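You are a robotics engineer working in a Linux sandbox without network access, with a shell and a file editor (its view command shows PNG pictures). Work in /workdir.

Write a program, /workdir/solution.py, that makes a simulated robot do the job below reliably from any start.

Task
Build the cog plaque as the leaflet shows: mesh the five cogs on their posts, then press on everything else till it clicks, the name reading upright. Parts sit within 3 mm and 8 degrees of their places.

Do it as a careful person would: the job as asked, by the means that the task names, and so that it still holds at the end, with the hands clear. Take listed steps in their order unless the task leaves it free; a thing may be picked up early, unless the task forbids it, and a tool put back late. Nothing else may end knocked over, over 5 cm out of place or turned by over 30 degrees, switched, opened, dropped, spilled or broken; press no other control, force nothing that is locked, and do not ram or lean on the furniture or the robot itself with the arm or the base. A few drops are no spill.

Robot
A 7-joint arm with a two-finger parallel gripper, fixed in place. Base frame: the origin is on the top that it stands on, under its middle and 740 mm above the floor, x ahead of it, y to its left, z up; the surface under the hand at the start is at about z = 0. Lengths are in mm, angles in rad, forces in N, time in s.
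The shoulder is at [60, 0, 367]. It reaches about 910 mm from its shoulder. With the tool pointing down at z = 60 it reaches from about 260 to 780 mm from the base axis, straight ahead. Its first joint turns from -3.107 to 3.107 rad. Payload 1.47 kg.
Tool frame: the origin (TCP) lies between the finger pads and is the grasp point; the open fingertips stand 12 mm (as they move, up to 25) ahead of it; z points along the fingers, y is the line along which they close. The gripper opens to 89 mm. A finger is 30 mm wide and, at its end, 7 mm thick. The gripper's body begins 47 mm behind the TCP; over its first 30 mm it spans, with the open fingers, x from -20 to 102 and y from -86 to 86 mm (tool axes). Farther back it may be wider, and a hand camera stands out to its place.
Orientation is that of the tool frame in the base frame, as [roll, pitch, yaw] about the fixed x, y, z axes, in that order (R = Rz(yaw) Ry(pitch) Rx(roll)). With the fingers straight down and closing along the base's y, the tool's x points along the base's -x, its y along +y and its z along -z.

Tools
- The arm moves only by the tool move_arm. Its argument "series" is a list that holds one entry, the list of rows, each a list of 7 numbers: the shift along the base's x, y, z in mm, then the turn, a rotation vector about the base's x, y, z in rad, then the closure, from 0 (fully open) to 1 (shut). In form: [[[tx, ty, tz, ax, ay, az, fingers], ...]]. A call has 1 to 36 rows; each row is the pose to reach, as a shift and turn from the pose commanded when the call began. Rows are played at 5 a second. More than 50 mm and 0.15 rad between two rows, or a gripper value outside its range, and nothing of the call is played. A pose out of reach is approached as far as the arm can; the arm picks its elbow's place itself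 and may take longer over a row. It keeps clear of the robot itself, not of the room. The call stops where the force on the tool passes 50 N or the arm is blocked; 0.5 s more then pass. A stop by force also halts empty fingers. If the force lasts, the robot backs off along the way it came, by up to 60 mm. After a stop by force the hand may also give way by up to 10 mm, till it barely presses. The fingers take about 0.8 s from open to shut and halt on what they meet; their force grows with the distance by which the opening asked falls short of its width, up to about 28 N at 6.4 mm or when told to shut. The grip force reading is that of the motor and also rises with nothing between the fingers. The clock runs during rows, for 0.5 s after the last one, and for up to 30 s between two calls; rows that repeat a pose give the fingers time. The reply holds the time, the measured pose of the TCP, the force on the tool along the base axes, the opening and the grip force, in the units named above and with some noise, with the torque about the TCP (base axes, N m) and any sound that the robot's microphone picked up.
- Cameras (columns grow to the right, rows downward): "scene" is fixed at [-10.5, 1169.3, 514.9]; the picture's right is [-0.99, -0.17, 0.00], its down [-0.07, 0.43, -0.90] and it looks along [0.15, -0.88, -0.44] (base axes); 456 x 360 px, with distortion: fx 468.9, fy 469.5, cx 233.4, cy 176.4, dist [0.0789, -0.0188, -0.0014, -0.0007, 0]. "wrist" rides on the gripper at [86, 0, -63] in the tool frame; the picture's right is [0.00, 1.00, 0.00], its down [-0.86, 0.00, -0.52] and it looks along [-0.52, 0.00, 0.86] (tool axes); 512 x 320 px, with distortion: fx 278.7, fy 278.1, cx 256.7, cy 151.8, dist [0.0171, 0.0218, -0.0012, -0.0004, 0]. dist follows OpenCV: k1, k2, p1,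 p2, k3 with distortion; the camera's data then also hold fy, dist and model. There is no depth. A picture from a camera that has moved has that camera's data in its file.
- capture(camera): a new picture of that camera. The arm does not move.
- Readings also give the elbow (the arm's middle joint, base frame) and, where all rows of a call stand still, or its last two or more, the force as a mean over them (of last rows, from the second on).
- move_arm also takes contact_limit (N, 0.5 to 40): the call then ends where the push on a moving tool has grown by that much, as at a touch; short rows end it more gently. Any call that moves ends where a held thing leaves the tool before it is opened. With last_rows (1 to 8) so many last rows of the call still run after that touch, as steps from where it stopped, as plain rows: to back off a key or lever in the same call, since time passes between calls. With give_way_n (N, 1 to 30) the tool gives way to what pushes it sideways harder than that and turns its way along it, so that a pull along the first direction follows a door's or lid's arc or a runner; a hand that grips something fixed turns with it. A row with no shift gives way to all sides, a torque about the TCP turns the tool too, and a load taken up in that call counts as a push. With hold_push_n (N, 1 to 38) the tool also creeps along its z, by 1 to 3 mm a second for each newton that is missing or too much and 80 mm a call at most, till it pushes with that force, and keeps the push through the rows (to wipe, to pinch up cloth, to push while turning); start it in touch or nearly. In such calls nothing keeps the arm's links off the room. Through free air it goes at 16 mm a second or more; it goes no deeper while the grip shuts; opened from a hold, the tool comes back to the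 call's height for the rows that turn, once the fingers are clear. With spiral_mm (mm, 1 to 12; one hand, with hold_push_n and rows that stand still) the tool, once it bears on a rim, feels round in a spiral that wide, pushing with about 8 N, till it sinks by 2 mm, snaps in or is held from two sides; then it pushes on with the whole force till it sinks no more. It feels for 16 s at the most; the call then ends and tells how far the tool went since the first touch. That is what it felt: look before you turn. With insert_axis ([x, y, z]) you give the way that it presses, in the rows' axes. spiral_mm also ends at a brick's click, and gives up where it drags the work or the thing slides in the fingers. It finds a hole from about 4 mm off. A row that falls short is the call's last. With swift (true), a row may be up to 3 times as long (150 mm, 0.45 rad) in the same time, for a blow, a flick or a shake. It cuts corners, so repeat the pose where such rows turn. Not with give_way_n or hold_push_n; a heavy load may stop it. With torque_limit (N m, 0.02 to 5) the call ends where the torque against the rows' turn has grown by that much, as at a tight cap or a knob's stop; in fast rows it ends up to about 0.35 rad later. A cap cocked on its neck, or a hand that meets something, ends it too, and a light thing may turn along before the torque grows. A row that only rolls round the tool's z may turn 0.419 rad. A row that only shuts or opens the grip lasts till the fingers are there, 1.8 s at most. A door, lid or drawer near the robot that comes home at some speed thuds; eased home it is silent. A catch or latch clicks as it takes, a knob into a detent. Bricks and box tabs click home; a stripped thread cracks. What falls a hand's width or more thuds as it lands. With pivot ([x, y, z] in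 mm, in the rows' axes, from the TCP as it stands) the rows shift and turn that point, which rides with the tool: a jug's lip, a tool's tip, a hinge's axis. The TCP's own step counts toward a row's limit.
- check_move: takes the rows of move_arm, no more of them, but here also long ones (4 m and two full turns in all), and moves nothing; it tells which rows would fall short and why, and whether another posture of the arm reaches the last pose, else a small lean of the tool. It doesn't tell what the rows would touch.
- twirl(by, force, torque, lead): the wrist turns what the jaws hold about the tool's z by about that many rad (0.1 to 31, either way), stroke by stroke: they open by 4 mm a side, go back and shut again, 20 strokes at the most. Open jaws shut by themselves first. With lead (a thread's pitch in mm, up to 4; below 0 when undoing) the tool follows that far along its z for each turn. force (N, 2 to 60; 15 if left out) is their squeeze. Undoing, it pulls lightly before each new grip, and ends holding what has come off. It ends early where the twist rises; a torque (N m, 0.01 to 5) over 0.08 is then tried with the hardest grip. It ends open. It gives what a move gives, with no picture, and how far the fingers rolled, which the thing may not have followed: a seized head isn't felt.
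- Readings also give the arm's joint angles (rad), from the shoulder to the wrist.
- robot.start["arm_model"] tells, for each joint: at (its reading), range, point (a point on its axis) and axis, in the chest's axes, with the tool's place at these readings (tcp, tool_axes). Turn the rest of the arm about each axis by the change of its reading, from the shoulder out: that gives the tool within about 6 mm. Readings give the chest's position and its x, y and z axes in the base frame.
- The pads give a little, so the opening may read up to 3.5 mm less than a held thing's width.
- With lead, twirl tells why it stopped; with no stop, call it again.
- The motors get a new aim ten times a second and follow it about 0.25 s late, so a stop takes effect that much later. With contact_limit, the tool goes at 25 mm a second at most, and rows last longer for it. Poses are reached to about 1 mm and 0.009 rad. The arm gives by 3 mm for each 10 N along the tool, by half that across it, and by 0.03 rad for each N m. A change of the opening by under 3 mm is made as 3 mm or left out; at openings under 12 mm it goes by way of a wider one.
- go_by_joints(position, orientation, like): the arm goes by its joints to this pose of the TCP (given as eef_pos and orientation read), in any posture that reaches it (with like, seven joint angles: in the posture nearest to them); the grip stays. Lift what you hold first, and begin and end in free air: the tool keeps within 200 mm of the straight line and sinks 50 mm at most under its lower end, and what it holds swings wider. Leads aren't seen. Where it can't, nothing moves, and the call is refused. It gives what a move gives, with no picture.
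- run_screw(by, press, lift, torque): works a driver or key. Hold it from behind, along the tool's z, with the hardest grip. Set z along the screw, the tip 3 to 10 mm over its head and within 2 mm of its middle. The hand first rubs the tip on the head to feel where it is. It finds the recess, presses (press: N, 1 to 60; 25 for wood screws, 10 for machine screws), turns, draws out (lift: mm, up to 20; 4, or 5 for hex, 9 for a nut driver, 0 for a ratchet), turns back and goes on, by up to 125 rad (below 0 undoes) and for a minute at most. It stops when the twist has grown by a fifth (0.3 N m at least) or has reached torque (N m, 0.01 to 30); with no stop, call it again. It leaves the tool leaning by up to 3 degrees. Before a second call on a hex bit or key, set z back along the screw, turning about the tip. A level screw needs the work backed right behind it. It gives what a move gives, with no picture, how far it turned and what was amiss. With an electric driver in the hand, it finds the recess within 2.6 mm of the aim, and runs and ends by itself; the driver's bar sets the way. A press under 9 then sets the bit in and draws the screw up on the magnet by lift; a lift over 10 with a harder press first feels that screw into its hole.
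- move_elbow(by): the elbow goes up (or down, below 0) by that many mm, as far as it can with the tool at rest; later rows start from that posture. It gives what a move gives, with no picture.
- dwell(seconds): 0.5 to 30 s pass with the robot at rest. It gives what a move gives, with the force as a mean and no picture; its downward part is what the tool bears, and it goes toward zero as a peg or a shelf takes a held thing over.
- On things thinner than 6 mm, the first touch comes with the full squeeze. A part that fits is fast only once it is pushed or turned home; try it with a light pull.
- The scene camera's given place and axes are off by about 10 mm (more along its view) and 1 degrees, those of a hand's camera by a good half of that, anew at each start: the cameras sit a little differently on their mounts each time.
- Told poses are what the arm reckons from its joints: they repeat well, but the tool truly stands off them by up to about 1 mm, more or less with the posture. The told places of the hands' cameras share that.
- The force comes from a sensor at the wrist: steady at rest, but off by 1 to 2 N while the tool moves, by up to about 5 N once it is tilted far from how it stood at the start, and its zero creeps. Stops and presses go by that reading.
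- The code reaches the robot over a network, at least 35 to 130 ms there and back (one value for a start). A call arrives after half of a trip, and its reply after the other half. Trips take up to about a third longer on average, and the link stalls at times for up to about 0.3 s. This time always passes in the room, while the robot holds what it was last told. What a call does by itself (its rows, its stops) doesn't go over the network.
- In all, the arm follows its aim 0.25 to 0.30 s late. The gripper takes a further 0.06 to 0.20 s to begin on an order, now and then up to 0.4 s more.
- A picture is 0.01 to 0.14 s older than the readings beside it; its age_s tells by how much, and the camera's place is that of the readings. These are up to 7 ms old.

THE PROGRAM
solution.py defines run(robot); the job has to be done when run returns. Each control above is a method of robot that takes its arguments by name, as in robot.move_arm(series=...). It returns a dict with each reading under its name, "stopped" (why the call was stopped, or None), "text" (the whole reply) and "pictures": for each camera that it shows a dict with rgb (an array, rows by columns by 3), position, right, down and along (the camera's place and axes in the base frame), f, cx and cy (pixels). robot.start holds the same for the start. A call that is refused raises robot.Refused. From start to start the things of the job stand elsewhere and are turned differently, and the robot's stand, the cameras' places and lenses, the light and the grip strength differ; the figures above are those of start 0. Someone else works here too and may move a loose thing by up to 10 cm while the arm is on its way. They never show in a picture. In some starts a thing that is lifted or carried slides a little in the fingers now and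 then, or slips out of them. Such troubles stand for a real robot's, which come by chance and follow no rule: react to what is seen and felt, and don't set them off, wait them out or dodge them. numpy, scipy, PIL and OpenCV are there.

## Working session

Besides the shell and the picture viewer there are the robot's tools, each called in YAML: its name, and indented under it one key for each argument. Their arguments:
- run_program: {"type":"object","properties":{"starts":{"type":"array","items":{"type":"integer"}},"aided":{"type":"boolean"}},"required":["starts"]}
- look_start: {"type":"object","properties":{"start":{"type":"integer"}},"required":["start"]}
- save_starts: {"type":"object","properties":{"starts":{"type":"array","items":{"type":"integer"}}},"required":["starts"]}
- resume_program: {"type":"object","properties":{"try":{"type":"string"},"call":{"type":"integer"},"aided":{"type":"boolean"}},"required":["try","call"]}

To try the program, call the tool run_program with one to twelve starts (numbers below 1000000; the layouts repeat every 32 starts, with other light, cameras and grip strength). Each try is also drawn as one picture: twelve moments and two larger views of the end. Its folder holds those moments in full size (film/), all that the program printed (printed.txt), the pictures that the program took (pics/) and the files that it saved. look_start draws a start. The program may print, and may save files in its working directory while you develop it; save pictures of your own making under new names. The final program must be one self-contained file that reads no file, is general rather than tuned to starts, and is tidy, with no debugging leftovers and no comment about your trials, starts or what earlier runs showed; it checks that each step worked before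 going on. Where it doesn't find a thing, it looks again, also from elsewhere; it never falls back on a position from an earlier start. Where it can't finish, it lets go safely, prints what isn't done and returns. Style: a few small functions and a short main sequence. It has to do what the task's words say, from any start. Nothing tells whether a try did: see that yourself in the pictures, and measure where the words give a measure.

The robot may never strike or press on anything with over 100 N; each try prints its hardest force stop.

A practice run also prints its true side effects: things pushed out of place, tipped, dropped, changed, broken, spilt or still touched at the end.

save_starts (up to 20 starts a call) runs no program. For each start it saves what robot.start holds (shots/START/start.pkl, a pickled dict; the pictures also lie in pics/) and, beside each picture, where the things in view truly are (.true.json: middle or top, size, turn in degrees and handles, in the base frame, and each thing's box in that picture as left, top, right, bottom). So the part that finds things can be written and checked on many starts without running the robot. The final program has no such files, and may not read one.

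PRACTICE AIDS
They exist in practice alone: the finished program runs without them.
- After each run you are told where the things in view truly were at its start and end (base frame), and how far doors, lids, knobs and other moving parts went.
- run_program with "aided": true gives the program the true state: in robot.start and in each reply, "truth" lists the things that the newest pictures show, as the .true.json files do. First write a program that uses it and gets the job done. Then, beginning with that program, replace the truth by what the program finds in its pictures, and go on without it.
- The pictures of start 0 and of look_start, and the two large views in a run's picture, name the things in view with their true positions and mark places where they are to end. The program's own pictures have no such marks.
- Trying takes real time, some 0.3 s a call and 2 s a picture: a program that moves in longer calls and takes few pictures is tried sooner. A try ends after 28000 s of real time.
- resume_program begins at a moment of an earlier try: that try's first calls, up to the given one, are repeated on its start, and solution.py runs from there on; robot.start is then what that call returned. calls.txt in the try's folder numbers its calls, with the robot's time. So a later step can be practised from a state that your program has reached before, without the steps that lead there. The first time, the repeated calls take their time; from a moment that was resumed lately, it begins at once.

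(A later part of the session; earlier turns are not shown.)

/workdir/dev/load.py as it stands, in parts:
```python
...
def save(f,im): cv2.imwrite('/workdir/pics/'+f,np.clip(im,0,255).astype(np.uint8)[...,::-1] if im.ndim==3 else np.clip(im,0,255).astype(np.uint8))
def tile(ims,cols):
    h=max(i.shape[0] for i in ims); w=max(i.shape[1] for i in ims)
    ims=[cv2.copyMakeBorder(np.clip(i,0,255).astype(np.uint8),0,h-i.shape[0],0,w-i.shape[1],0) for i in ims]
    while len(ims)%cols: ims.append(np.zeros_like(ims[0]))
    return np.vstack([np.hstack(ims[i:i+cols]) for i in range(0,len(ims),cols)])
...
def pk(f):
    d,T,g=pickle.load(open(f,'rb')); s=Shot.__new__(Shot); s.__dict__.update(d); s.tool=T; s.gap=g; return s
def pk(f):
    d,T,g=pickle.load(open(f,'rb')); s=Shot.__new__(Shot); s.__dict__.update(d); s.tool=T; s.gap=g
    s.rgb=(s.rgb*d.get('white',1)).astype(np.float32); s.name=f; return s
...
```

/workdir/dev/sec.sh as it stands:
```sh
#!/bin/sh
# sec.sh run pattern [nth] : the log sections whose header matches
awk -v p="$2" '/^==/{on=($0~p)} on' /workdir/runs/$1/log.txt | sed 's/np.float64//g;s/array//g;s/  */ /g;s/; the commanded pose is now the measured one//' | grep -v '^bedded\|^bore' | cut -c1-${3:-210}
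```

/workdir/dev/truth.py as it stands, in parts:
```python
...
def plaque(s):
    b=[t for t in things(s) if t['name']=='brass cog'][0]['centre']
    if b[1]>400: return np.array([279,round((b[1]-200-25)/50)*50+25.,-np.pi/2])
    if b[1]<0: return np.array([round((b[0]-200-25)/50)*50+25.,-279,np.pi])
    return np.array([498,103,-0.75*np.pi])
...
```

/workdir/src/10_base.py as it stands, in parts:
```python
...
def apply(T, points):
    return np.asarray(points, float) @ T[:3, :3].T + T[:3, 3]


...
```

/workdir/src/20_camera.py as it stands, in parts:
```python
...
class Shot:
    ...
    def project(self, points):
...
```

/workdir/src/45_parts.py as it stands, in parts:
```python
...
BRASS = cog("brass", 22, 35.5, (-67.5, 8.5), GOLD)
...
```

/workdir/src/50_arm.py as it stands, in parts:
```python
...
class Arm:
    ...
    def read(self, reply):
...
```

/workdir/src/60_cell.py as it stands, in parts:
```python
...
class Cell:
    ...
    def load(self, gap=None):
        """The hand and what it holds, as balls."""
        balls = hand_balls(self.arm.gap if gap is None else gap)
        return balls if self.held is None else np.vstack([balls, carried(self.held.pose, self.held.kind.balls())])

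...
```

```bash
cd /workdir; cat src/80_act.py src/85_main.py dev/devtail.py dev/none.py dev/load.py
```

```text
# ---------------------------------------------------------------- handling

def holds(arm, grip):
    return abs(arm.gap - grip.width + 0.4) < 2.2 if grip.firm else arm.gap > 8


def squeezed(kind, T, firm):
    """A part's pose in the tool's frame once the pads have centred it and, in a firm grip, set it square."""
    middle = apply(T, Z * np.mean(kind.band[1:]) if firm else kind.shape.middle)
    turn = np.cross(T[:3, 1] * np.sign(T[1, 1]), Y) if kind is NAME else np.cross(T[:3, 2], unit(T[:3, 2] * [1, 0, 1]))
    return pose(middle * [1, 0, 1], turn * firm) @ pose(-middle) @ T


def pick(cell, part, grip, joints):
    """Take a part, after a last look that it still lies there."""
    arm, kind = cell.arm, part.kind
    arm.fingers(grip.opening + 14)
    cell.travel(part.pose @ grip.pose @ pose(-Z * APPROACH), joints)
    shot = cell.photo()
    seen = refine(kind, [shot], part.pose, [2, 2, 0.2, 0.005, 0.005, 0.05], 3)
    log("last look", shot.n, round(agreement(kind, [shot], seen), 2), seen[:3, 3] - part.pose[:3, 3], err(kind, seen))
    if agreement(kind, [shot], seen) < 0.7 * kind.least or np.linalg.norm(seen[:3, 3] - part.pose[:3, 3]) > 4:
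        raise Trouble(f"the {kind.name} is no longer where it was seen")
    part.pose, T = seen, seen @ grip.pose
    arm.fingers(grip.opening)
    arm.line(T @ pose(-Z * 20))
    arm.line(T @ pose(-Z * 5), step=4, contact_limit=4)
    low = clearance(carried(T, hand_balls(grip.opening)[:28]), cell.floor()) < 1.2
    arm.line(T @ pose(Z * 2.5 * low), step=2, contact_limit=3)
    short = -(inv(T) @ arm.pose)[2, 3]
    if short < 2:
        arm.fingers(0)
    say(arm, f"short {short:.1f} shut")
    if short >= 2 or not holds(arm, grip):
        part.misses += (T,)
        arm.fingers(grip.opening)
        arm.line(T @ pose(-Z * APPROACH), step=12)
        raise Trouble(f"the fingers did not get round the {kind.name}")
    cell.loose.remove(part)
    cell.held = Part(kind, squeezed(kind, inv(arm.pose) @ part.pose, grip.firm), part.setbacks)
    cell.grip = replace(grip, pose=inv(cell.held.pose))
    arm.line(shifted(arm.pose, Z * LIFT), step=12)
    if not holds(arm, grip):
        raise Trouble(f"the {kind.name} has slipped out")


def check_hold(cell):
    """Measure how the part sits between the fingers. Returns the picture."""
    arm, held = cell.arm, cell.held
    shot = cell.photo()
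    if not holds(arm, cell.grip):
        raise Trouble(f"the {held.kind.name} has slipped out")
    T = arm.pose @ inv(cell.grip.pose)
    across, sight = arm.pose[:3, 1], unit(apply(T, held.kind.shape.middle) - shot.eye)
    axes = block_diag(*(np.c_[np.cross(across, way), across, way] for way in (sight, T[:3, 2])))
    seen = refine(held.kind, [shot], T, [2, 1.2, 0.1, 0.01, 0.03, 0.06], 3, axes)
    score = agreement(held.kind, [shot], seen)
    log("in hand", shot.n, f"{score:.2f}", (seen[:3, 3] - T[:3, 3]) @ axes[:3, :3], np.degrees(turn_of(seen @ inv(T))) @ axes[3:, 3:], err(held.kind, seen))
    if score > 0.6 * held.kind.least:
        held.pose = inv(arm.pose) @ seen
    return shot


def let_go(cell):
    """Open the fingers a little and lift them off the part. Returns the part."""
    arm, part = cell.arm, cell.held
    part.pose, cell.held = arm.pose @ part.pose, None
    arm.fingers(arm.gap + 6.4)
    arm.line(shifted(arm.pose, Z * 45), step=12)
    return part


def set_down(cell):
    """Put the held part on a free spot of the mat."""
    arm = cell.arm
    found = rest_landing(cell, cell.held, cell.grip)
    if found is None:
        raise Trouble(f"there is no place to set the {cell.held.kind.name} down")
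    end, joints = found
    cell.travel(shifted(end, Z * 30) @ inv(cell.held.pose), joints)
    if cell.grip.firm:
        check_hold(cell)
    arm.line(shifted(end, Z * 14) @ inv(cell.held.pose))
    arm.line(shifted(end, -Z * 6) @ inv(cell.held.pose), step=2, contact_limit=3)
    say(arm, f"set down {(arm.pose @ cell.held.pose)[2, 3] - end[2, 3]:.1f}")
    cell.loose.append(let_go(cell))


def free_hand(cell):
    """Empty the hand after a step that went wrong."""
    arm, part = cell.arm, cell.held
    if part is None:
        return
    if arm.gap > 3:
        try:
            return set_down(cell)
        except Trouble:
            if arm.gap > 3:
                arm.line(shifted(arm.pose, -Z * arm.pose[2, 3]), step=5, contact_limit=3)
    part = let_go(cell)
    part.pose = resting(part.kind, part.middle, 0, 0, cell.floor())
    cell.loose.append(part)


def push(cell, force, **options):
    return cell.arm.line(cell.arm.pose, rest=2, hold_push_n=force, insert_axis=[0, 0, -1], **options)


def off_seat(cell, seat):
    """How far the held part's foot is beside its place, and how far above it."""
    x, y, z = (inv(cell.plaque @ seat.pose) @ cell.arm.pose @ cell.held.pose)[:3, 3]
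    return np.hypot(x, y), z


def hover(cell, seat):
    """Bring the held part over its seat, making sure of the hold and of the plaque. Returns the pose to go for."""
    for checked in (False, True):
        found = seat_landing(cell, cell.held, seat)
        if found is None:
            raise Trouble(f"the {seat.kind.name} cannot be brought to its place as it is held")
        end, joints = found
        cell.travel(shifted(end, Z * (seat.rise - seat.left + HOVER)) @ inv(cell.held.pose), joints)
        if plaque_is_steady(cell, check_hold(cell)) or checked:
            return end
        find_plaque_again(cell)


def engage(cell, seat):
    """Feel the held part onto its post or into its hole."""
    arm, clicks = cell.arm, cell.arm.clicks
    for width in (3.5, 5):
        mouth = shifted(hover(cell, seat), Z * (seat.rise - seat.left))
        arm.line(shifted(mouth, Z * 3) @ inv(cell.held.pose), step=4, contact_limit=4)
        push(cell, 5, spiral_mm=width)
        beside, above = off_seat(cell, seat)
        say(arm, f"engage beside {beside:.1f} above {above:.1f} {v6(inv(mouth) @ arm.pose @ cell.held.pose)}")
        if arm.clicks > clicks or holds(arm, cell.grip) and beside < 4.5 and above < seat.rise - 2.3:
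            return
        arm.line(shifted(arm.pose, Z * (seat.rise + HOVER - above)), step=6)
    raise Trouble(f"the {seat.kind.name} does not find its place")


def mesh(cell, seat):
    """Turn a cog that stands on its neighbour's teeth until it drops between them."""
    arm = cell.arm
    for share in (0.25, -0.5, 0.75, -0.35, -0.3, None):
        if off_seat(cell, seat)[1] < 2.5:
            return
        if share:
            foot = (arm.pose @ cell.held.pose)[:3, 3]
            arm.line(pose(foot + Z * 2.5, Z * share * 2 * np.pi / seat.kind.teeth) @ pose(-foot) @ arm.pose)
            push(cell, 4, spiral_mm=1)
            say(arm, f"mesh {off_seat(cell, seat)}")
    arm.line(shifted(arm.pose, Z * (seat.rise + 5)), step=6)
    raise Trouble(f"the {seat.kind.name} does not mesh")


def push_till_click(cell, forces, clicks):
    """Push ever harder until a further click is heard. Returns whether one was."""
    for force in forces:
        if cell.arm.clicks == clicks:
            push(cell, force)
            say(cell.arm, f"push {force}")
    return cell.arm.clicks > clicks


def press(cell, seat, part, clicks):
    """Press a part that stands in its seat home with the shut fingertips."""
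    arm, kind = cell.arm, seat.kind
    top = apply(cell.plaque @ seat.pose, Z * kind.shape.levels[-1])
    tips = pose(Z * tip_reach(0), Y * np.pi)
    found = landing(cell, tips, 0, [pose(top, Z * turn) for turn in YAWS], 35, cell.obstacles(but=part))
    if found is None:
        raise Trouble(f"there is no room to press the {kind.name}")
    T = found[0] @ inv(tips)
    arm.fingers(0)
    cell.travel(shifted(T, Z * 35), found[1])
    shot = cell.photo()
    upright = cell.plaque @ seat.pose @ pose(Z * 2, Z * yaw_of(inv(cell.plaque @ seat.pose) @ part.pose))
    seen = refine(kind, [shot], upright, [0.7, 0.7, 1.5, 0.05, 0.05, 0.05], 3)
    log("before press", shot.n, round(agreement(kind, [shot], seen), 2), v6(inv(upright) @ seen))
    if agreement(kind, [shot], seen) < 0.8 * kind.least:
        raise Trouble(f"the {kind.name} does not stand in its place")
    arm.line(shifted(T, Z * 10))
    arm.line(shifted(T, -Z * 3), step=3, contact_limit=3)
    say(arm, f"touch {arm.pose[2, 3] - T[2, 3]:.1f}")
    clicked = push_till_click(cell, (8, 14, 21, 28, 35), clicks)
    arm.line(shifted(arm.pose, Z * 35), step=12)
    if not clicked:
        raise Trouble(f"the {kind.name} does not click")


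def seat_part(cell, seat):
    """Fit the held part, and note it as fitted."""
    arm, kind, clicks = cell.arm, seat.kind, cell.arm.clicks
    engage(cell, seat)
    if kind.teeth:
        mesh(cell, seat)
    elif kind is not PIN:
        push_till_click(cell, (12, 18, 24), clicks)
    part = let_go(cell)
    cell.loose.append(part)
    if not kind.teeth and arm.clicks == clicks:
        press(cell, seat, part, clicks)
    cell.loose.remove(part)
    home = cell.plaque @ seat.pose
    T = home @ pose(turn=Z * yaw_of(inv(home) @ part.pose))
    if kind.teeth:
        shot = cell.photo()
        seen = refine(kind, [shot], T, [0.7, 0.7, 0.3, 0.005, 0.005, 0.06], 2)
        log("after", shot.n, round(agreement(kind, [shot], seen), 2), v6(inv(T) @ seen))
        T = seen if agreement(kind, [shot], seen) > 0.7 * kind.least else T
    cell.fitted.append(Part(kind, seat.pose @ pose(turn=Z * yaw_of(inv(home) @ T))))


# ---------------------------------------------------------------- the job

STEPS = ([(kind, kind.post) for kind in COGS] + [(KNOB, BRASS.post)] + [(CAP, kind.post) for kind in COGS]
         + [(PIN, hole) for hole in HOLES] + [(DIAL, DIAL_AT), (NAME, NAME_AT)])
ANY_TURN, NO_TURN = rad(np.arange(0, 360, 10)), np.zeros(1)


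def cog_seat(cell, kind):
    """A cog's seat, with its teeth turned to fall between those of the cog before it."""
    if kind is BRASS:
        return Seat(kind, pose([*kind.post, COG_SEAT]), NO_TURN, POST_TOP - COG_SEAT)
    before = cell.fitted[-1]
    x, y = np.subtract(kind.post, before.kind.post)
    line = np.arctan2(y, x)
    turn = line + np.pi - (np.pi - before.kind.teeth * (line - yaw_of(before.pose))) / kind.teeth
    return Seat(kind, pose([*kind.post, COG_SEAT], Z * turn), np.arange(kind.teeth) * 2 * np.pi / kind.teeth, POST_TOP - COG_SEAT)


def knob_seat(cell):
    """The knob's seat, on the peg of the brass cog as that stands now."""
    brass = cell.fitted[0]
    T = cell.plaque @ brass.pose
    shots = [top_view(cell, T[:3, 3]), side_view(cell, T[:3, 3])]
    fits = [refine(BRASS, shots, T @ pose(turn=Z * turn), [1, 1, 0.5, 0.005, 0.005, 0.2], 2) for turn in (0, -0.1, 0.1)]
    T = oriented(BRASS, shots, max(fits, key=lambda fit: agreement(BRASS, shots, fit)))
    log("crank", shots[0].n, v6(inv(cell.plaque @ brass.pose) @ T))
    brass.pose = pose(brass.pose[:3, 3], Z * yaw_of(inv(cell.plaque) @ T))
    return Seat(KNOB, brass.pose @ pose([CRANK, 0, 6]), ANY_TURN, CRANK_TOP - 6, 1)


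def seat_for(cell, kind, place):
    if kind.teeth:
        return cog_seat(cell, kind)
    if kind is KNOB:
        return knob_seat(cell)
    if kind is CAP:
        return Seat(kind, pose([*place, 22]), ANY_TURN, POST_TOP - 22)
    if kind is PIN:
        return Seat(kind, pose([*place, -8]), ANY_TURN, 8, 4, rad(11))
    return Seat(kind, pose([*place, 0]), NO_TURN, 6)


def install(cell, kind, place):
    """Fit one part, setting it down and taking it anew where its grip does not serve or something goes wrong."""
    for _ in range(10):
        try:
            log("==", kind.name, place, cell.arm.reply["t"])
            seat = seat_for(cell, kind, place)
            part = locate(cell, kind)
            part.setbacks += 1
            grip, joints, direct = choose_grip(cell, part, seat)
            log("at", part.middle, "tilt", tilt_deg(part.pose), "yaw", round(np.degrees(yaw_of(part.pose)), 1), "key", np.degrees(grip.key), inv(grip.pose)[:3, 3], round(grip.width), round(grip.opening), "direct" if direct else "stage" if grip.firm else "loose", err(kind, part.pose))
            pick(cell, part, grip, joints)
            if direct:
                return seat_part(cell, seat)
            cell.held.setbacks -= 2
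            set_down(cell)
        except Trouble as trouble:
            print(f"{trouble}; trying again")
            free_hand(cell)
    raise Trouble(f"the {kind.name} could not be fitted")


def run(robot):
    cell = Cell(robot)
    try:
        get_bearings(cell)
        log("bearings", cell.arm.reply["t"], v6(cell.arm.mount), v6(cell.plaque), cell.sheet is not None)
        survey(cell)
        log("survey", cell.arm.reply["t"], [kind.name for kind in missing(cell)])
        for kind, place in STEPS:
            dev_install(cell, kind, place)
    except Trouble as trouble:
        print(f"Stopped: {trouble}. Not fitted: {', '.join(kind.name for kind, _ in STEPS[len(cell.fitted):])}.")
    cell.arm.line(shifted(cell.arm.pose, Z * 60))
    final_look(cell)

# ---- dev only
np.set_printoptions(precision=1, suppress=True, linewidth=200)
_logf=open('log.txt','w')
def log(*a): print(*a,file=_logf,flush=True)
_print=print
def print(*a,**k):
    _print(*a,**k)
    if not k: log('!!',*a)
def v6(T): return np.r_[T[:3,3],np.degrees(turn_of(T))]
def tilt_deg(T): return round(float(np.degrees(np.arccos(np.clip(T[2,2],-1,1)))))
def say(a,tag=''):
    r=a.reply; extra=[l for l in r['text'].split('\n') if not l.startswith(('t:','eef','orient','contact_f','ft_t','finger_','joint','elbow','chest','mean f'))]
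    log(tag,'t',r['t'],a.pose[:3,3],'F',a.force,'gap',a.gap,r['finger_force'],extra or '')
def keep(a,name,cam='wrist'):
    s=a.shot(cam); cv2.imwrite(name+'.png',s.rgb[:,:,::-1].astype(np.uint8)); return s
import pickle
_photo=Cell.photo
def _logged(self,*a):
    s=_photo(self,*a); _logged.n+=1
    d=dict(s.__dict__); d['rgb']=np.round(s.rgb/self.white).astype(np.uint8); d['white']=self.white
    d['plaque']=self.plaque; d['mat']=self.mat; d['sheet']=self.sheet; d['joints']=self.arm.joints; d['t']=self.arm.reply['t']; d['closure']=self.arm.closure
    enc=lambda p:(p.kind.name,p.pose,p.setbacks)
    d['loose']=[enc(p) for p in self.loose]; d['fitted']=[enc(p) for p in self.fitted]; d['held']=self.held and enc(self.held)
    d['truth']=TRUTH[0]
    pickle.dump((d,self.arm.pose,self.arm.gap),open(f'p{_logged.n:03d}.pk','wb')); s.n=_logged.n; return s
_logged.n=0
Cell.photo=_logged
_read=Arm.read
def _rd(self,reply):
    st=_read(self,reply)
    odd=[l for l in reply['text'].split('\n') if l.startswith('heard') and 'snap' not in l]
    if odd or st and not any(w in st for w in('it sank','as much as was asked')): log('?? t',reply['t'],self.pose[:3,3],'gap',self.gap,st,odd)
    return st
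Arm.read=_rd
def final_look(cell):
    if cell.plaque is not None:
        cell.arm.fingers(80); s=cell.look(cell.plaque[:3,3]+Z*10,215,yaw_of(cell.plaque)+np.pi/2,rad(15)); cv2.imwrite('final.png',np.clip(s.rgb[:,:,::-1],0,255).astype(np.uint8))
        log('final',s.n,cell.arm.reply['t'],'clicks',cell.arm.clicks)
def dev_install(cell,kind,place):
    try: install(cell,kind,place)
    except Trouble as e:
        if kind.teeth: raise
        print('GAVE UP',e)

TRUTH=[[]]
class _Spy:
    def __init__(self,robot): self.r=robot
    def __getattr__(self,n): return getattr(self.r,n)
    def capture(self,**k):
        r=self.r.capture(**k); t=r.get('truth') or []; TRUTH[0]=t['things'] if isinstance(t,dict) else t; return r
_ai=Arm.__init__
def _ainit(self,robot): _ai(self,_Spy(robot))
Arm.__init__=_ainit
def err(kind,T):
    ts=[t for t in TRUTH[0] if kind.name in t['name']]
    if not ts: return ''
    m=apply(T,kind.shape.middle); t=min(ts,key=lambda t:np.linalg.norm(m-t['centre']))
    return f"err {m-t['centre']} tilt {tilt_deg(T)}/{t['tilt']}"+(f" yaw {np.degrees(yaw_of(T)):.0f}/{t['yaw']:.0f}" if kind.teeth or kind in (DIAL,NAME) else '')
import os
os.environ["OMP_NUM_THREADS"]="1"; os.environ["OPENBLAS_NUM_THREADS"]="1"
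import glob,pickle,json,time,sys
def log(*a): print(*a)
def tilt_deg(T): return round(float(np.degrees(np.arccos(np.clip(T[2,2],-1,1)))))
for _f in sorted(glob.glob('/workdir/src/[0-8]*.py')): exec(compile(open(_f).read(),_f,'exec'))
np.set_printoptions(precision=2, suppress=True, linewidth=170)
def pkl(f,cam='wrist',mount=np.eye(4)): return Shot(pickle.load(open(f,'rb'))['pictures'][cam],mount)
def png(f,mount=np.eye(4)):
    d=json.load(open(f[:-4]+'.json')); d['rgb']=cv2.imread(f)[:,:,::-1]; return Shot(d,mount)
def save(f,im): cv2.imwrite('/workdir/pics/'+f,np.clip(im,0,255).astype(np.uint8)[...,::-1] if im.ndim==3 else np.clip(im,0,255).astype(np.uint8))
def tile(ims,cols):
    h=max(i.shape[0] for i in ims); w=max(i.shape[1] for i in ims)
    ims=[cv2.copyMakeBorder(np.clip(i,0,255).astype(np.uint8),0,h-i.shape[0],0,w-i.shape[1],0) for i in ims]
    while len(ims)%cols: ims.append(np.zeros_like(ims[0]))
    return np.vstack([np.hstack(ims[i:i+cols]) for i in range(0,len(ims),cols)])
def v6(T): return np.r_[T[:3,3],np.degrees(turn_of(T))]
def tool_of(rep): 
    T=np.eye(4); T[:3,:3]=Rotation.from_euler('xyz',rep['orientation']).as_matrix(); T[:3,3]=rep['eef_pos']; return T
def gridded(im,half,step,every=5,lab=10):
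    im=np.ascontiguousarray(np.clip(im[::-1],0,255).astype(np.uint8)); h,w=im.shape[:2]
    for x in range(-int(half[0]//every)*every,int(half[0])+1,every):
        for y in range(-int(half[1]//every)*every,int(half[1])+1,every):
            u,v=int(round(w//2+x/step)),int(round(h//2-y/step)); cv2.circle(im,(u,v),1 if x and y else 2,(0,255,0),-1)
            if x%lab==0 and y==0: cv2.putText(im,str(x),(u-8,10),0,.35,(255,255,0))
            if y%lab==0 and x==0: cv2.putText(im,str(y),(0,v+3),0,.35,(255,255,0))
    return im
def pk(f):
    d,T,g=pickle.load(open(f,'rb')); s=Shot.__new__(Shot); s.__dict__.update(d); s.tool=T; s.gap=g; return s
def pk(f):
    d,T,g=pickle.load(open(f,'rb')); s=Shot.__new__(Shot); s.__dict__.update(d); s.tool=T; s.gap=g
    s.rgb=(s.rgb*d.get('white',1)).astype(np.float32); s.name=f; return s
_pk=pk
def pk(f,mount=None):
    s=_pk(f); s.layers={}
    if mount is not None: s.remount(mount)
    return s
def kind_of(name):
    for k in KINDS:
        if k.name in name: return k
def overlay(s,kind,T,zoom=3,size=200,txt=''):
    u,v=s.project(apply(T,kind.shape.middle)); z=zoom
    M=np.float32([[z,0,size/2-z*u],[0,z,size/2-z*v]]); im=np.clip(cv2.warpAffine(s.rgb,M,(size,size),flags=cv2.INTER_CUBIC),0,255).astype(np.uint8)
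    p,a,st,_=kind.shape.edges(apply(inv(T),s.eye),1.0); px=(s.project(apply(T,p))-[u,v])*z+size/2
    for (x,y),k in zip(px,st):
        if 0<=x<size-1 and 0<=y<size-1: im[int(round(y)),int(round(x))]=(0,255,0) if k else (255,255,0)
    cv2.putText(im,txt,(2,10),0,.38,(255,255,255)); return im
def tilt_of(T): return np.degrees(np.arccos(np.clip(T[2,2],-1,1)))
def facing(s,c,half,step,every=2):
    d=unit(s.eye-c); x=unit(np.cross(Z,d)); T=np.eye(4); T[:3,:3]=np.c_[x,np.cross(d,x),d]; T[:3,3]=c
    print('elev',np.degrees(np.arcsin(d[2])),'cos',np.hypot(*d[:2])); return gridded(s.flatten(T,half,step)[0],half,step,every,10)
def upright(s,c,half,step,every=2):
    d=unit((s.eye-c)*[1,1,0]); x=unit(np.cross(Z,d)); T=np.eye(4); T[:3,:3]=np.c_[x,Z,d]; T[:3,3]=c
    return gridded(s.flatten(T,half,step)[0],half,step,every,10)
class _R: pass
def cell_at(run,n):
    s=pk(f'/workdir/runs/{run}/p{n:03d}.pk'); r=_R(); r.start=pickle.load(open(f'/workdir/shots/{int(run.split("start")[1])%32}/start.pkl','rb')); r.start.setdefault('stopped',None); r.start.setdefault('text','')
    c=Cell(r); c.plaque,c.mat,c.sheet=s.plaque,s.mat,s.sheet; dec=lambda e:Part(kind_of(e[0]),e[1],e[2])
    c.loose=[dec(e) for e in s.loose]; c.fitted=[dec(e) for e in s.fitted]; c.held=s.held and dec(s.held)
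    c.arm.joints,c.arm.pose,c.arm.gap=s.joints,s.tool,s.gap; return c,s
def show_route(c,goal):
    start=c.arm.joints; ch=c.arm.chain; print('start',start,ch.forward(start)[0][0][:3,3])
    for stop in c.route(goal):
        count=int(abs(stop-start)[:6].max()/1.3)+1
        for q in np.linspace(start,stop,count+1)[1:]: print('   ',q,ch.forward(q)[0][0][:3,3],ch.forward(q)[0][0][:3,2])
        start=stop
import os
DATA=[os.path.basename(os.path.dirname(f)) for f in sorted(glob.glob('/workdir/runs/02[0-3]*/data.pk'))]
def data(run): return pickle.load(open(f'/workdir/runs/{run}/data.pk','rb'))
def shot_of(run,n):
    s=pk(f'/workdir/runs/{run}/p{n:03d}.pk'); s.told[:3,3]=apply(s.tool,CAMERA[:3,3]); return s
def pmap(f,items):
    import multiprocessing as mp
    cv2.setNumThreads(1)
    with mp.Pool(2) as p: return p.map(f,items,1)
CAL=pickle.load(open('/workdir/dev/cal.pk','rb'))
RUNS=[r for r in DATA if data(r).get('survey')]
def layout(run): return int(run.split('start')[1])%32
def truths(run):
    import truth as tr
    out=[t for t in data(run)['truth'] if kind_of(t['name']) and 'leaflet' not in t['name']]
    for t in tr.things(layout(run)):
        k=kind_of(t['name'])
        if k and sum(u['name']==t['name'] for u in out)<k.count and not any(u['name']==t['name'] and np.linalg.norm(np.subtract(u['centre'],t['centre']))<12 for u in out): out.append(t)
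    return out
def data_cell(run):
    c,_=cell_at(run,data(run)['survey'][0]); c.arm.mount=CAL[run][0]; c.lay_out(CAL[run][1]); return c
def data_shot(c,run,n):
    s=shot_of(run,n); s.remount(c.arm.mount); s.hidden[:]=0; hide(s,finger_hulls(s.tool,s.gap)); hide(s,[b.skin() for b in c.screens()],3); s.n=n; return s
```

```bash
cd /workdir; ls runs | tail -14; dev/sec.sh 025_start43 'cog|knob' 230 | head -90
```

```text
023_start31
024_start0
025_start33
025_start34
025_start35
025_start36
025_start37
025_start40
025_start41
025_start43
025_start44
025_start45
025_start49
025_start51
== brass cog (-67.5, 8.5) 81.0
examine 18 [(0.61), (0.57)] tilt 1
at [349.5 525. 14.6] tilt 0 yaw -40.9 key [ 0. -170.4] [-0. 0. 32.7] 16 28 direct err [ 0.5 0. -0.4] tilt 0/0 yaw -41/-90
last look 20 0.57 [ 0. -0.2 0.1] err [ 0.5 -0.1 -0.3] tilt 0/0 yaw -41/-90
short 0.0 shut t 132.1 [349.5 524.4 39. ] F [0.4 0. 0.4] gap 15.9 23.0 
in hand 21 0.54 [ 0.4 0.4 -0. ] [0.2 0. 0.1] err [ 0.6 -0.8 -0.2] tilt 0/0 yaw -90/-139
marks [0.6 0.5 0.5 0.2 0.1 0.1 0.1 0.1 0.1]
engage beside 0.9 above -1.0 [ 0.9 -0.2 -25. 0. 0.3 -0.1] t 145.1 [286.9 390.6 57.1] F [ 0. -0.2 1.8] gap 15.5 22.3 ['the tool went since the first touch: [-0.5, -1.3, -23.6]', 'stopped in row 3: it sank and bears again, or is hel
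after 22 0.53 [ 0.9 -0.1 0. -0. 0. 3. ]
== steel cog (-24.6, 33) 149.1
examine 23 [(0.45), (0.38)] tilt 16
at [415.5 599. 12.4] tilt 16 yaw 30.9 key [ -15. -128.6] [12.1 -0. 33.8] 16 28 direct err [ 0.5 0. -0.6] tilt 16/17 yaw 31/101
last look 25 0.41 [-0.2 0.7 0. ] err [ 0.3 0.6 -0.5] tilt 16/17 yaw 30/101
short -0.7 shut t 169.0 [425.7 600.5 37.6] F [0.9 0.5 0.7] gap 15.9 23.2 
in hand 26 0.39 [-0. 0.2 -0.2] [ 0.3 1.9 -0.8] err [-0.2 -0.5 -0.3] tilt 2/2 yaw -56/18
marks [0.8 0.1 0.2 0.2 0.2 0.4 0.3 0.5 0.2]
engage beside 0.7 above -1.7 [ 0.4 -0.6 -25.7 -0.2 0.2 -0.1] t 182.8 [312.4 346.8 58.8] F [ 0.1 -0.1 2. ] gap 15.5 22.8 ['the tool went since the first touch: [-0.4, -0.6, -23.4]', 'stopped in row 3: it sank and bears again, or is
after 27 0.33 [-0.5 -0.1 -0.1 -0. -0. 3.1]
== copper cog (6.8, 5) 186.3
examine 28 [(0.5), (0.54)] tilt 11
at [330.2 711.8 13.9] tilt 11 yaw 20.5 key [ 30. -124.3] [-18. -0. 32.6] 16 28 direct err [ 0.2 -0.2 0.9] tilt 11/11 yaw 20/-149
last look 30 0.47 [0.1 0.4 0.2] err [0.3 0.2 1.1] tilt 11/11 yaw 21/-149
short 0.2 shut t 207.4 [330.2 717.1 42.6] F [0.3 0.1 0.4] gap 14.8 22.5 
in hand 31 0.48 [0.1 0.1 0. ] [-0.1 -1.2 -0.2] err [ 0.3 -0.6 0. ] tilt 1/1 yaw -52/139
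marks [0.4 0.3 0.8 0.5 0.2 0.1 0.1 0.1 0.1 0.1 0.3 0.4]
engage beside 0.7 above -0.4 [ -0.2 0.7 -24.4 0.2 0.6 0.3] t 226.2 [283.2 317.7 62.1] F [ 0.5 -0.2 3.1] gap 14.8 23.3 ['the tool went since the first touch: [0.3, -0.7, 0.0]', 'stopped in row 3: it sank and bears again, or is held
after 32 0.42 [-0.2 0.6 0.1 -0. 0. -0.4]
== teal cog (42.3, 31.8) 229.8
examine 33 [(0.48), (0.54)] tilt 2
at [257.4 515.1 14.7] tilt 0 yaw 8.9 key [ 0. -170.4] [-0. 0. 32.7] 16 28 direct err [ 0.4 0.1 -0.3] tilt 0/0 yaw 9/-21
last look 35 0.54 [-0.2 0. 0.1] err [ 0.1 0.2 -0.2] tilt 0/0 yaw 9/-21
short 0.1 shut t 250.1 [257.9 515. 38.7] F [0.7 0.1 0.4] gap 15.9 22.9 
in hand 36 0.56 [0. 0.5 0. ] [ 0.1 -0.1 -0.1] err [0.2 0.5 0.4] tilt 0/0 yaw -40/-70
marks [1. 0.7 0.6 0.4 0.5 0.6]
engage beside 0.9 above -0.8 [ -0.8 -0.3 -24.8 -0.1 0. 0. ] t 261.4 [310.1 281.9 56.7] F [0.1 0.3 1.7] gap 15.9 22.6 ['the tool went since the first touch: [-0.2, 0.0, -22.9]', 'stopped in row 3: it sank and bears again, or is hel
after 37 0.57 [-0.9 -0.2 -0. -0. -0. 0.2]
== iron cog (77.6, 9.3) 264.9
examine 38 [(0.52), (0.5)] tilt 10
at [194.4 712.8 13.5] tilt 11 yaw 7.5 key [ -15. -128.6] [12.1 0. 33.8] 16 28 direct err [ 0.4 -0.2 0.5] tilt 11/11 yaw 7/-113
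last look 40 0.46 [-0.1 -0.1 0. ] err [ 0.2 -0.3 0.5] tilt 11/11 yaw 8/-113
short 1.0 shut t 285.2 [194.2 721. 40.7] F [0.7 0.2 0.5] gap 14.8 22.4 
in hand 41 0.41 [-0.1 0.3 0.1] [ 0. -0.5 -1.4] err [ 0.6 -0.2 0.2] tilt 1/0 yaw 146/26
marks [0.6 0.3 0.1 0.7]
engage beside 0.3 above -0.4 [ 0.1 -0.3 -24.4 -0.1 -0.5 -0.1] t 303.3 [286.4 245.2 61.3] F [ 0.7 -0.2 3. ] gap 14.8 22.9 ['the tool went since the first touch: [0.4, -0.3, 0.0]', 'stopped in row 3: it sank and bears again, or is h
after 42 0.4 [-0.2 -0.8 -0.1 0.1 0. 0. ]
== crank knob (-67.5, 8.5) 306.9
crank 43 [ 1. -0.3 -0.9 0.1 -0.1 0. ]
examine 45 [(0.8), (0.7)] tilt 86
at [430.7 52.7 6.6] tilt 90 yaw -88.9 key [-105. -193.3] [34. 0. 13.9] 13 25 stage err [-0.3 -0.3 0.6] tilt 90/89
last look 49 0.59 [ 0.1 -0.2 -0.1] err [-0.3 -0.3 0.5] tilt 90/89
short 0.6 shut t 349.2 [419.4 52.8 29.5] F [0.8 0.1 0.8] gap 12.9 22.8 
in hand 50 0.66 [0.2 0.1 0.1] [-0.2 -0.6 0.2] err [ 0.5 0.1 -0. ] tilt 89/89
set down -0.7 t 359.4 [229.5 551.1 35.5] F [-0.1 -0.3 1. ] gap 12.9 22.6 ["stopped in row 10: the force on the tool changed by as much as was asked; the commanded pose now lies on the row's line, as far along as the tool got"]
== crank knob (-67.5, 8.5) 361.9
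crank 51 [ 1. -0. -1.1 -0.2 -0.2 180. ]
examine 53 [(1.04), (0.71)] tilt 88
at [240.4 545.1 12.6] tilt 90 yaw 57.7 key [ 84. -228.6] [-34.8 -0. 23.8] 13 25 direct err [0.4 0.1 0.6] tilt 90/89
last look 57 0.78 [-0.9 0.5 -0.2] err [-0.6 0.6 0.5] tilt 90/89
short 0.1 shut t 399.1 [223.3 555.8 32.6] F [ 0.5 -0.7 0.9] gap 12.9 23.3 
in hand 58 0.65 [-0.7 -0.4 0.4] [-0.6 2.4 0.8] err [ 0.6 -0. 0.4] tilt 2/3
marks [0.4 0.5]
engage beside 2.5 above -1.4 [ 0.7 2.4 -8.4 -0.1 -0. -1.3] t 428.8 [269.3 419.7 68.3] F [ 1.9 -0.6 5.1] gap 12.9 22.3 ['the tool went since the first touch: [0.8, 2.6, -0.4]']
push 12 t 430.0 [270.3 420.2 67.7] F [-0.1 -2. 10.7] gap 12.9 23.1 
push 18 t 431.2 [271. 420.6 67.2] F [-0.4 -2.3 16. ] gap 12.9 22.4 
push 24 t 432.5 [272.3 420.9 65.6] F [ 0.3 -2.1 20. ] gap 12.9 22.4 
before press 59 0.75 [ 1.5 0.4 -5.8 -1.2 1. -0.1]
touch -2.2 t 448.3 [287.2 416.9 89.6] F [0.4 0.1 2.5] gap 0.0 17.1 
push 8 t 449.5 [287.5 418.1 89.4] F [ 0.5 -0.3 6.5] gap 0.0 17.6 
push 14 t 450.8 [288.2 418.9 89. ] F [-0. -1.2 12.2] gap 0.0 17.1 
push 21 t 452.0 [288.6 420.4 88.6] F [-0.6 -1.7 18.9] gap 0.0 17.6 
push 28 t 453.2 [290.4 422.5 88.3] F [-0.3 -1.7 25.2] gap 0.0 17.3 
push 35 t 454.4 [292.9 426.2 87.5] F [ 1.4 -0.1 30.7] gap 0.0 16.8 
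!! the crank knob does not click; trying again
== crank knob (-67.5, 8.5) 455.6
crank 60 [ -1.3 -0. -0.2 0. 0. 120.6]
examine 62 [(0.98), (0.73)] tilt 88
at [290.1 480.3 12.4] tilt 90 yaw 100.5 key [ 84. -228.6] [-34.8 0. 23.8] 13 19 direct err [1.1 0.3 0.4] tilt 90/88
last look 66 0.79 [ 0. -0.3 -0.2] err [ 1.1 -0.1 0.3] tilt 90/88
short 0.3 shut t 491.8 [308.9 483.4 32.6] F [ 1. -0.5 0.6] gap 12.9 22.7 
in hand 67 0.67 [1. 0.4 0.4] [ 0.3 2.6 -0.5] err [ 0.7 -0.3 0.9] tilt 2/1
marks [0.6 0.3 0.7 0.6 0.7]
engage beside 0.9 above 0.2 [ 0.1 0.9 -6.8 0.4 -0.8 0.1] t 505.2 [247.8 382.1 68.9] F [ 1.6 -1.2 3.5] gap 12.9 23.4 ['the tool went since the first touch: [-0.7, 0.0, -5.2]', 'stopped in row 3: it sank and bears again, or is held 
push 12 t 506.4 [247.5 382.1 67.5] F [ 0.1 -2.4 8.1] gap 12.9 22.5 ['heard: snap']
```

```bash
cd /workdir; grep -H '^crank' runs/025*/log.txt | sed 's/  */ /g' | cut -c6-90; cat > dev/t11.py <<'E'
exec(open('/workdir/dev/load.py').read())
ims=[]
for run,n in (('025_start43',43),('025_start43',51),('025_start44',43),('025_start40',43)):
    for k in (0,1):
        s=pk(f'/workdir/runs/{run}/p{n+k:03d}.pk')
        T=s.plaque@s.fitted[0][1]
        u,v=s.project(apply(T,BRASS.shape.middle)); z=2.6; size=380
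        M=np.float32([[z,0,size/2-z*u],[0,z,size/2-z*v]]); ims.append(cv2.warpAffine(s.rgb,M,(size,size),flags=cv2.INTER_CUBIC))
save('a.png',tile(ims,4))
E
python3 dev/t11.py
```

```text
025_start33/log.txt:crank 54 [ 1.3 0.4 -1. 0.1 -0.2 16.4]
025_start34/log.txt:crank 43 [ 1.4 -0.2 -0.4 0.1 0.1 2.9]
025_start34/log.txt:crank 50 [ 1.3 -0.2 0.1 0.1 0. 0. ]
025_start35/log.txt:crank 43 [ 1.7 0.7 1.5 0.3 -0. 0.4]
025_start35/log.txt:crank 50 [ 0.4 -0.4 0.4 0.1 0. 0.1]
025_start35/log.txt:crank 57 [ 0.4 -0.3 0.5 0.1 0.1 0. ]
025_start35/log.txt:crank 64 [ 0.4 -0.3 0.5 0.1 0. 0. ]
025_start35/log.txt:crank 71 [ 0.5 -0.3 0.3 0.1 0. -0. ]
025_start35/log.txt:crank 78 [ 0.4 -0.1 0.2 0.1 0. 0. ]
025_start35/log.txt:crank 85 [ 0.5 -0.1 0.5 0.1 0. 0. ]
025_start35/log.txt:crank 92 [ 0.8 -0.3 0.2 0.1 0. -0. ]
025_start35/log.txt:crank 99 [ 0.4 -0.1 0.2 0.1 0. 0. ]
025_start35/log.txt:crank 106 [ 0.6 -0.4 0.4 0.1 0. -0. ]
025_start36/log.txt:crank 46 [ 0.4 0.2 -0.3 0.1 -0.1 4.1]
025_start36/log.txt:crank 54 [ 0.4 -0.1 -0.3 0.1 -0.1 0. ]
025_start37/log.txt:crank 43 [ 1.5 0.1 -0.3 0. 0. 16. ]
025_start37/log.txt:crank 51 [ 1.2 -0.4 -0.3 0.1 -0. 0. ]
025_start40/log.txt:crank 49 [ 0.8 -0.1 -0.7 0.1 -0.2 -0.1]
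025_start40/log.txt:crank 56 [ 1. -0.3 -0.7 0.2 -0.2 -49. ]
025_start40/log.txt:crank 74 [ 0.7 0.7 -0.5 -0. -0.1 0. ]
025_start40/log.txt:crank 83 [ 0.3 0.5 -0. -0.1 -0. 46.6]
025_start40/log.txt:crank 90 [ 0.6 0.4 -0.3 -0.1 -0. -177.1]
025_start40/log.txt:crank 99 [ -1. -0.2 -0.3 0.1 0.1 -13.2]
025_start40/log.txt:crank 107 [-0.9 -0.3 0.2 0. 0. -0. ]
025_start40/log.txt:crank 115 [ -0.9 -0.2 -0.8 0.1 0.2 130.9]
025_start41/log.txt:crank 43 [ 1.2 -0.5 -0.3 -0.1 -0.1 -0.1]
025_start41/log.txt:crank 50 [ 1.3 -0.5 -0.6 -0.1 -0.1 0. ]
025_start43/log.txt:crank 43 [ 1. -0.3 -0.9 0.1 -0.1 0. ]
025_start43/log.txt:crank 51 [ 1. -0. -1.1 -0.2 -0.2 180. ]
025_start43/log.txt:crank 60 [ -1.3 -0. -0.2 0. 0. 120.6]
025_start44/log.txt:crank 46 [ 0.9 -0.8 -0.4 0.1 -0.1 -0. ]
025_start44/log.txt:crank 54 [ 0.8 -0.5 -0.6 0.1 -0.1 0. ]
025_start44/log.txt:crank 63 [ 0.4 -0.9 -0.6 0.1 -0. -54.8]
025_start44/log.txt:crank 72 [ 0.6 0. -0.1 0.2 -0. -1.1]
025_start45/log.txt:crank 43 [ 0.6 -0.3 -0.4 0.1 -0.1 -0.1]
025_start45/log.txt:crank 50 [ 0.6 -0.4 -0.4 0. -0.1 -0. ]
025_start49/log.txt:crank 43 [ 0.9 0.2 -0.4 0. 0. 4.4]
025_start51/log.txt:crank 43 [ 0.9 -0.2 -0.1 0. -0. -1. ]
```

View /workdir/pics/a.png

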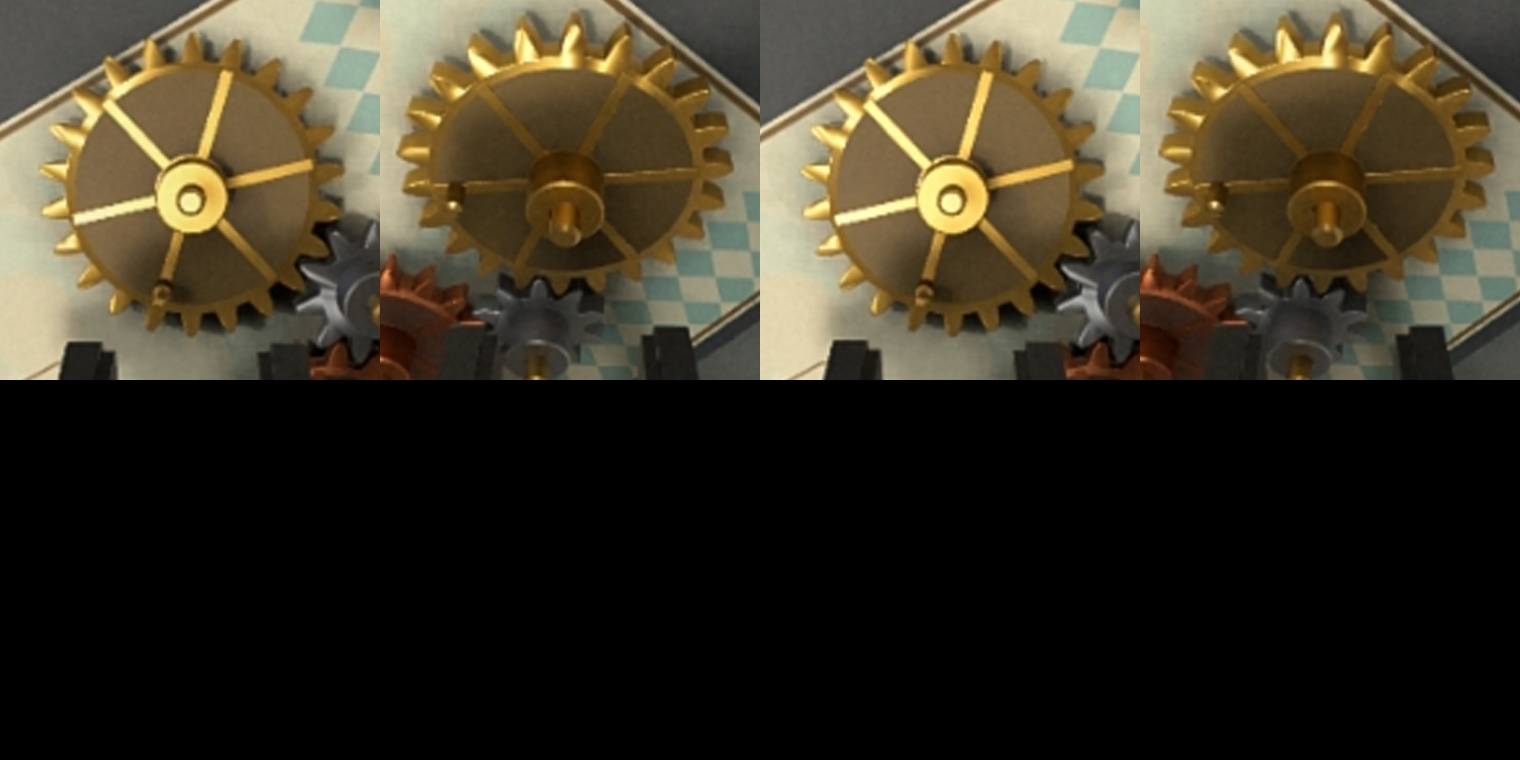

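```bash
cd /workdir; cat dev/ex_all.py; for r in runs/025*; do echo $r $(grep -A4 '^== brass' $r/log.txt | grep -o 'yaw -\?[0-9]*/-\?[0-9]*' | head -3) $(grep -A4 '^== dial' $r/log.txt | grep -o 'yaw -\?[0-9]*/-\?[0-9]*'| head -3); done; dev/sec.sh 025_start33 'cog' 200 | grep -v '^marks\|^last\|^short\|^exam' | head -50
```

```text
exec(open('/workdir/dev/load.py').read())
LAST=[None]
def log(*a):
    if a[0]=='bedded': LAST[0]=a[1]
def one(run):
    out=[]
    for t,a,b in data(run)['close']:
        k=kind_of(t['name'])
        if k is None or 'leaflet' in t['name'] or len(sys.argv)>1 and not any(w in k.name for w in sys.argv[1:]): continue
        c=data_cell(run); A,B=data_shot(c,run,a),data_shot(c,run,b)
        c.look=lambda *x:B; globals()['top_view']=lambda *x:A; globals()['side_view']=lambda *x:B
        at=np.array(t['centre'])+np.random.default_rng(a).normal(0,2,3); p=Part(k,resting(k,at,0,rad(k.rests[0]),c.floor())); c.loose=[p]
        ok=examine(c,p); 
        sc=[round(agreement(k,[s],p.pose),2) for s in (A,B)]
        e=p.middle-t['centre']; dt=tilt_deg(p.pose)-t['tilt']
        bad=not ok or np.linalg.norm(e)>3.2 or abs(dt)>5
        im=[overlay(s,k,p.pose,2.2 if k.teeth or k is NAME else 3,128,txt) for s,txt in ((A,f"{layout(run)} {a} {ok} {sc[0]} {sc[1]}"),(B,f"t{t['tilt']} {dt:+d} e{np.linalg.norm(e):.1f}"))]
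        out.append((run,a,k.name,t['tilt'],ok,sc,e,dt,bad,im,p.pose,LAST[0]))
    return out
res=sum(pmap(one,RUNS),[]); pickle.dump(res,open('/workdir/dev/ex.pk','wb'))
for k in KINDS:
    R=[r for r in res if r[2]==k.name]
    if R: print(k.name,len(R),'bad',sum(r[8] for r in R),'min sc',np.sort([min(r[5]) for r in R if r[4]])[:5],'err',np.std([r[6] for r in R if not r[8]],0),np.mean([r[6] for r in R if not r[8]],0))
bad=[r for r in res if r[8]]
for r in bad: print(*r[:8],r[11])
if bad: save('ex.png',tile(sum([r[9] for r in bad],[]),12))
runs/025_start33 yaw 158/158 yaw 158/158 yaw -90/-90 yaw -89/-90
runs/025_start34 yaw 88/88 yaw 88/88 yaw 72/72 yaw 73/72
runs/025_start35 yaw -180/180 yaw -180/180 yaw -5/114 yaw -6/114
runs/025_start36 yaw -90/-90 yaw -90/-90 yaw -90/-90 yaw -90/-90
runs/025_start37 yaw -90/-90 yaw -90/-90 yaw -31/-31 yaw -30/-31
runs/025_start40 yaw -131/-180 yaw -131/-180 yaw -121/-170 yaw -137/-137 yaw -137/-137
runs/025_start41 yaw 180/180 yaw 180/180 yaw -152/-152 yaw -152/-152
runs/025_start43 yaw -41/-90 yaw -41/-90 yaw -70/-70 yaw -70/-70
runs/025_start44 yaw -86/-135 yaw -86/-135 yaw -87/-136 yaw 2/2 yaw 2/2
runs/025_start45 yaw -135/-135 yaw -135/-135 yaw 112/112 yaw 112/112
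runs/025_start49 yaw -135/-135 yaw -135/-135 yaw -45/-45 yaw -45/-45
runs/025_start51 yaw -90/-90 yaw -90/-90 yaw 88/89 yaw 89/89
== brass cog (-67.5, 8.5) 75.4
at [358.1 465.9 15.2] tilt 0 yaw 157.6 key [ 0. -170.4] [-0. 0. 32.7] 16 28 direct err [-0.9 -1.1 0.2] tilt 0/0 yaw 158/158
in hand 21 0.49 [0. 0.2 0. ] [-0.2 -0.3 0.5] err [-0.3 -1. 1.1] tilt 0/1 yaw -90/-90
engage beside 2.9 above -1.2 [ 2.9 -0. -25.2 0. 0.9 -0.1] t 145.1 [285.9 338.1 57.5] F [ 0.1 -0.9 2.6] gap 14.8 22.5 ['the tool went since the first touch: [-0.1, -2.9, -0.5]', 'stopped in row 3: it s
after 22 0.48 [ 0.8 0.2 -0. 0. -0. -2.2]
== steel cog (-24.6, 33) 149.3
at [355.9 595.2 15.1] tilt 0 yaw 11.7 key [ 0. -170.4] [ 0. -0. 32.7] 16 28 direct err [-1.1 -0.8 0.1] tilt 0/0 yaw 12/155
in hand 37 0.36 [ 0.5 0.2 -0.1] [-0.1 1.2 4.6] err [-0.6 -1.6 -0.3] tilt 1/1 yaw 69/-147
engage beside 0.7 above -1.4 [ -0.7 -0. -25.4 -0.7 -1. -0.1] t 254.8 [309.6 297.9 57.6] F [-0.7 -0.3 3.4] gap 14.8 22.8 ['the tool went since the first touch: [-0.8, -0.6, -0.2]', 'stopped in row 3: i
after 38 0.36 [-0.2 -0.1 0. 0. 0. 1. ]
== copper cog (6.8, 5) 258.3
at [355.8 660.1 14.3] tilt 12 yaw 17.1 key [ 15. -128.6] [-12.1 0. 33.8] 16 28 direct err [-1.2 -0.9 0.3] tilt 12/11 yaw 17/-110
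in hand 42 0.60 [ 0.1 0.2 -0.1] [-0.4 1. 2.1] err [-0.6 -1.4 1.6] tilt 1/2 yaw -55/178
engage beside 0.6 above -0.6 [ -0.4 0.5 -24.6 0.9 1. -0. ] t 297.2 [284.5 268.1 60.8] F [-1.1 -0.3 3.2] gap 14.8 23.1 ['the tool went since the first touch: [-0.3, -1.0, -0.4]', 'stopped in row 3: it 
after 43 0.47 [ 0. 0.6 0.1 -0.1 0.1 0.4]
== teal cog (42.3, 31.8) 301.3
at [256.3 464.1 15.1] tilt 0 yaw 9.0 key [ 0. -170.4] [ 0. 0. 32.7] 16 28 direct err [-0.7 -0.9 0.1] tilt 0/0 yaw 9/-21
in hand 47 0.58 [ 0.3 0.4 -0. ] [-0. 0.4 0.5] err [ 0. -0.8 0.6] tilt 0/0 yaw -2/-33
engage beside 0.7 above -0.8 [ -0.4 0.5 -24.8 0.1 -0.5 -0.5] t 335.3 [308.8 232.1 57.8] F [-1.4 -0.3 3.1] gap 14.8 23.1 ['the tool went since the first touch: [-0.5, 0.1, 0.0]', 'stopped in row 3: it 
after 48 0.54 [-0.8 0.4 -0.1 -0. -0. 0.2]
== iron cog (77.6, 9.3) 339.4
at [182.8 602.1 15. ] tilt 0 yaw 4.3 key [ 0. -170.4] [ 0. 0. 32.7] 16 28 direct err [-0.2 -0.9 -0. ] tilt 0/0 yaw 4/28
in hand 52 0.39 [-0.2 0.3 0. ] [-0.1 -0.3 -0.3] err [-1. -1. 1.3] tilt 0/0 yaw -74/-50
engage beside 0.2 above -0.9 [ -0.2 0.1 -24.9 -0.1 0.5 0.7] t 382.4 [286.9 196.3 56.6] F [-1.8 0.7 3.3] gap 14.8 23.3 ['the tool went since the first touch: [0.0, -0.1, -4.9]', 'stopped in row 3: it s
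after 53 0.38 [-0.4 0.3 -0.1 -0. -0. -7.2]
```

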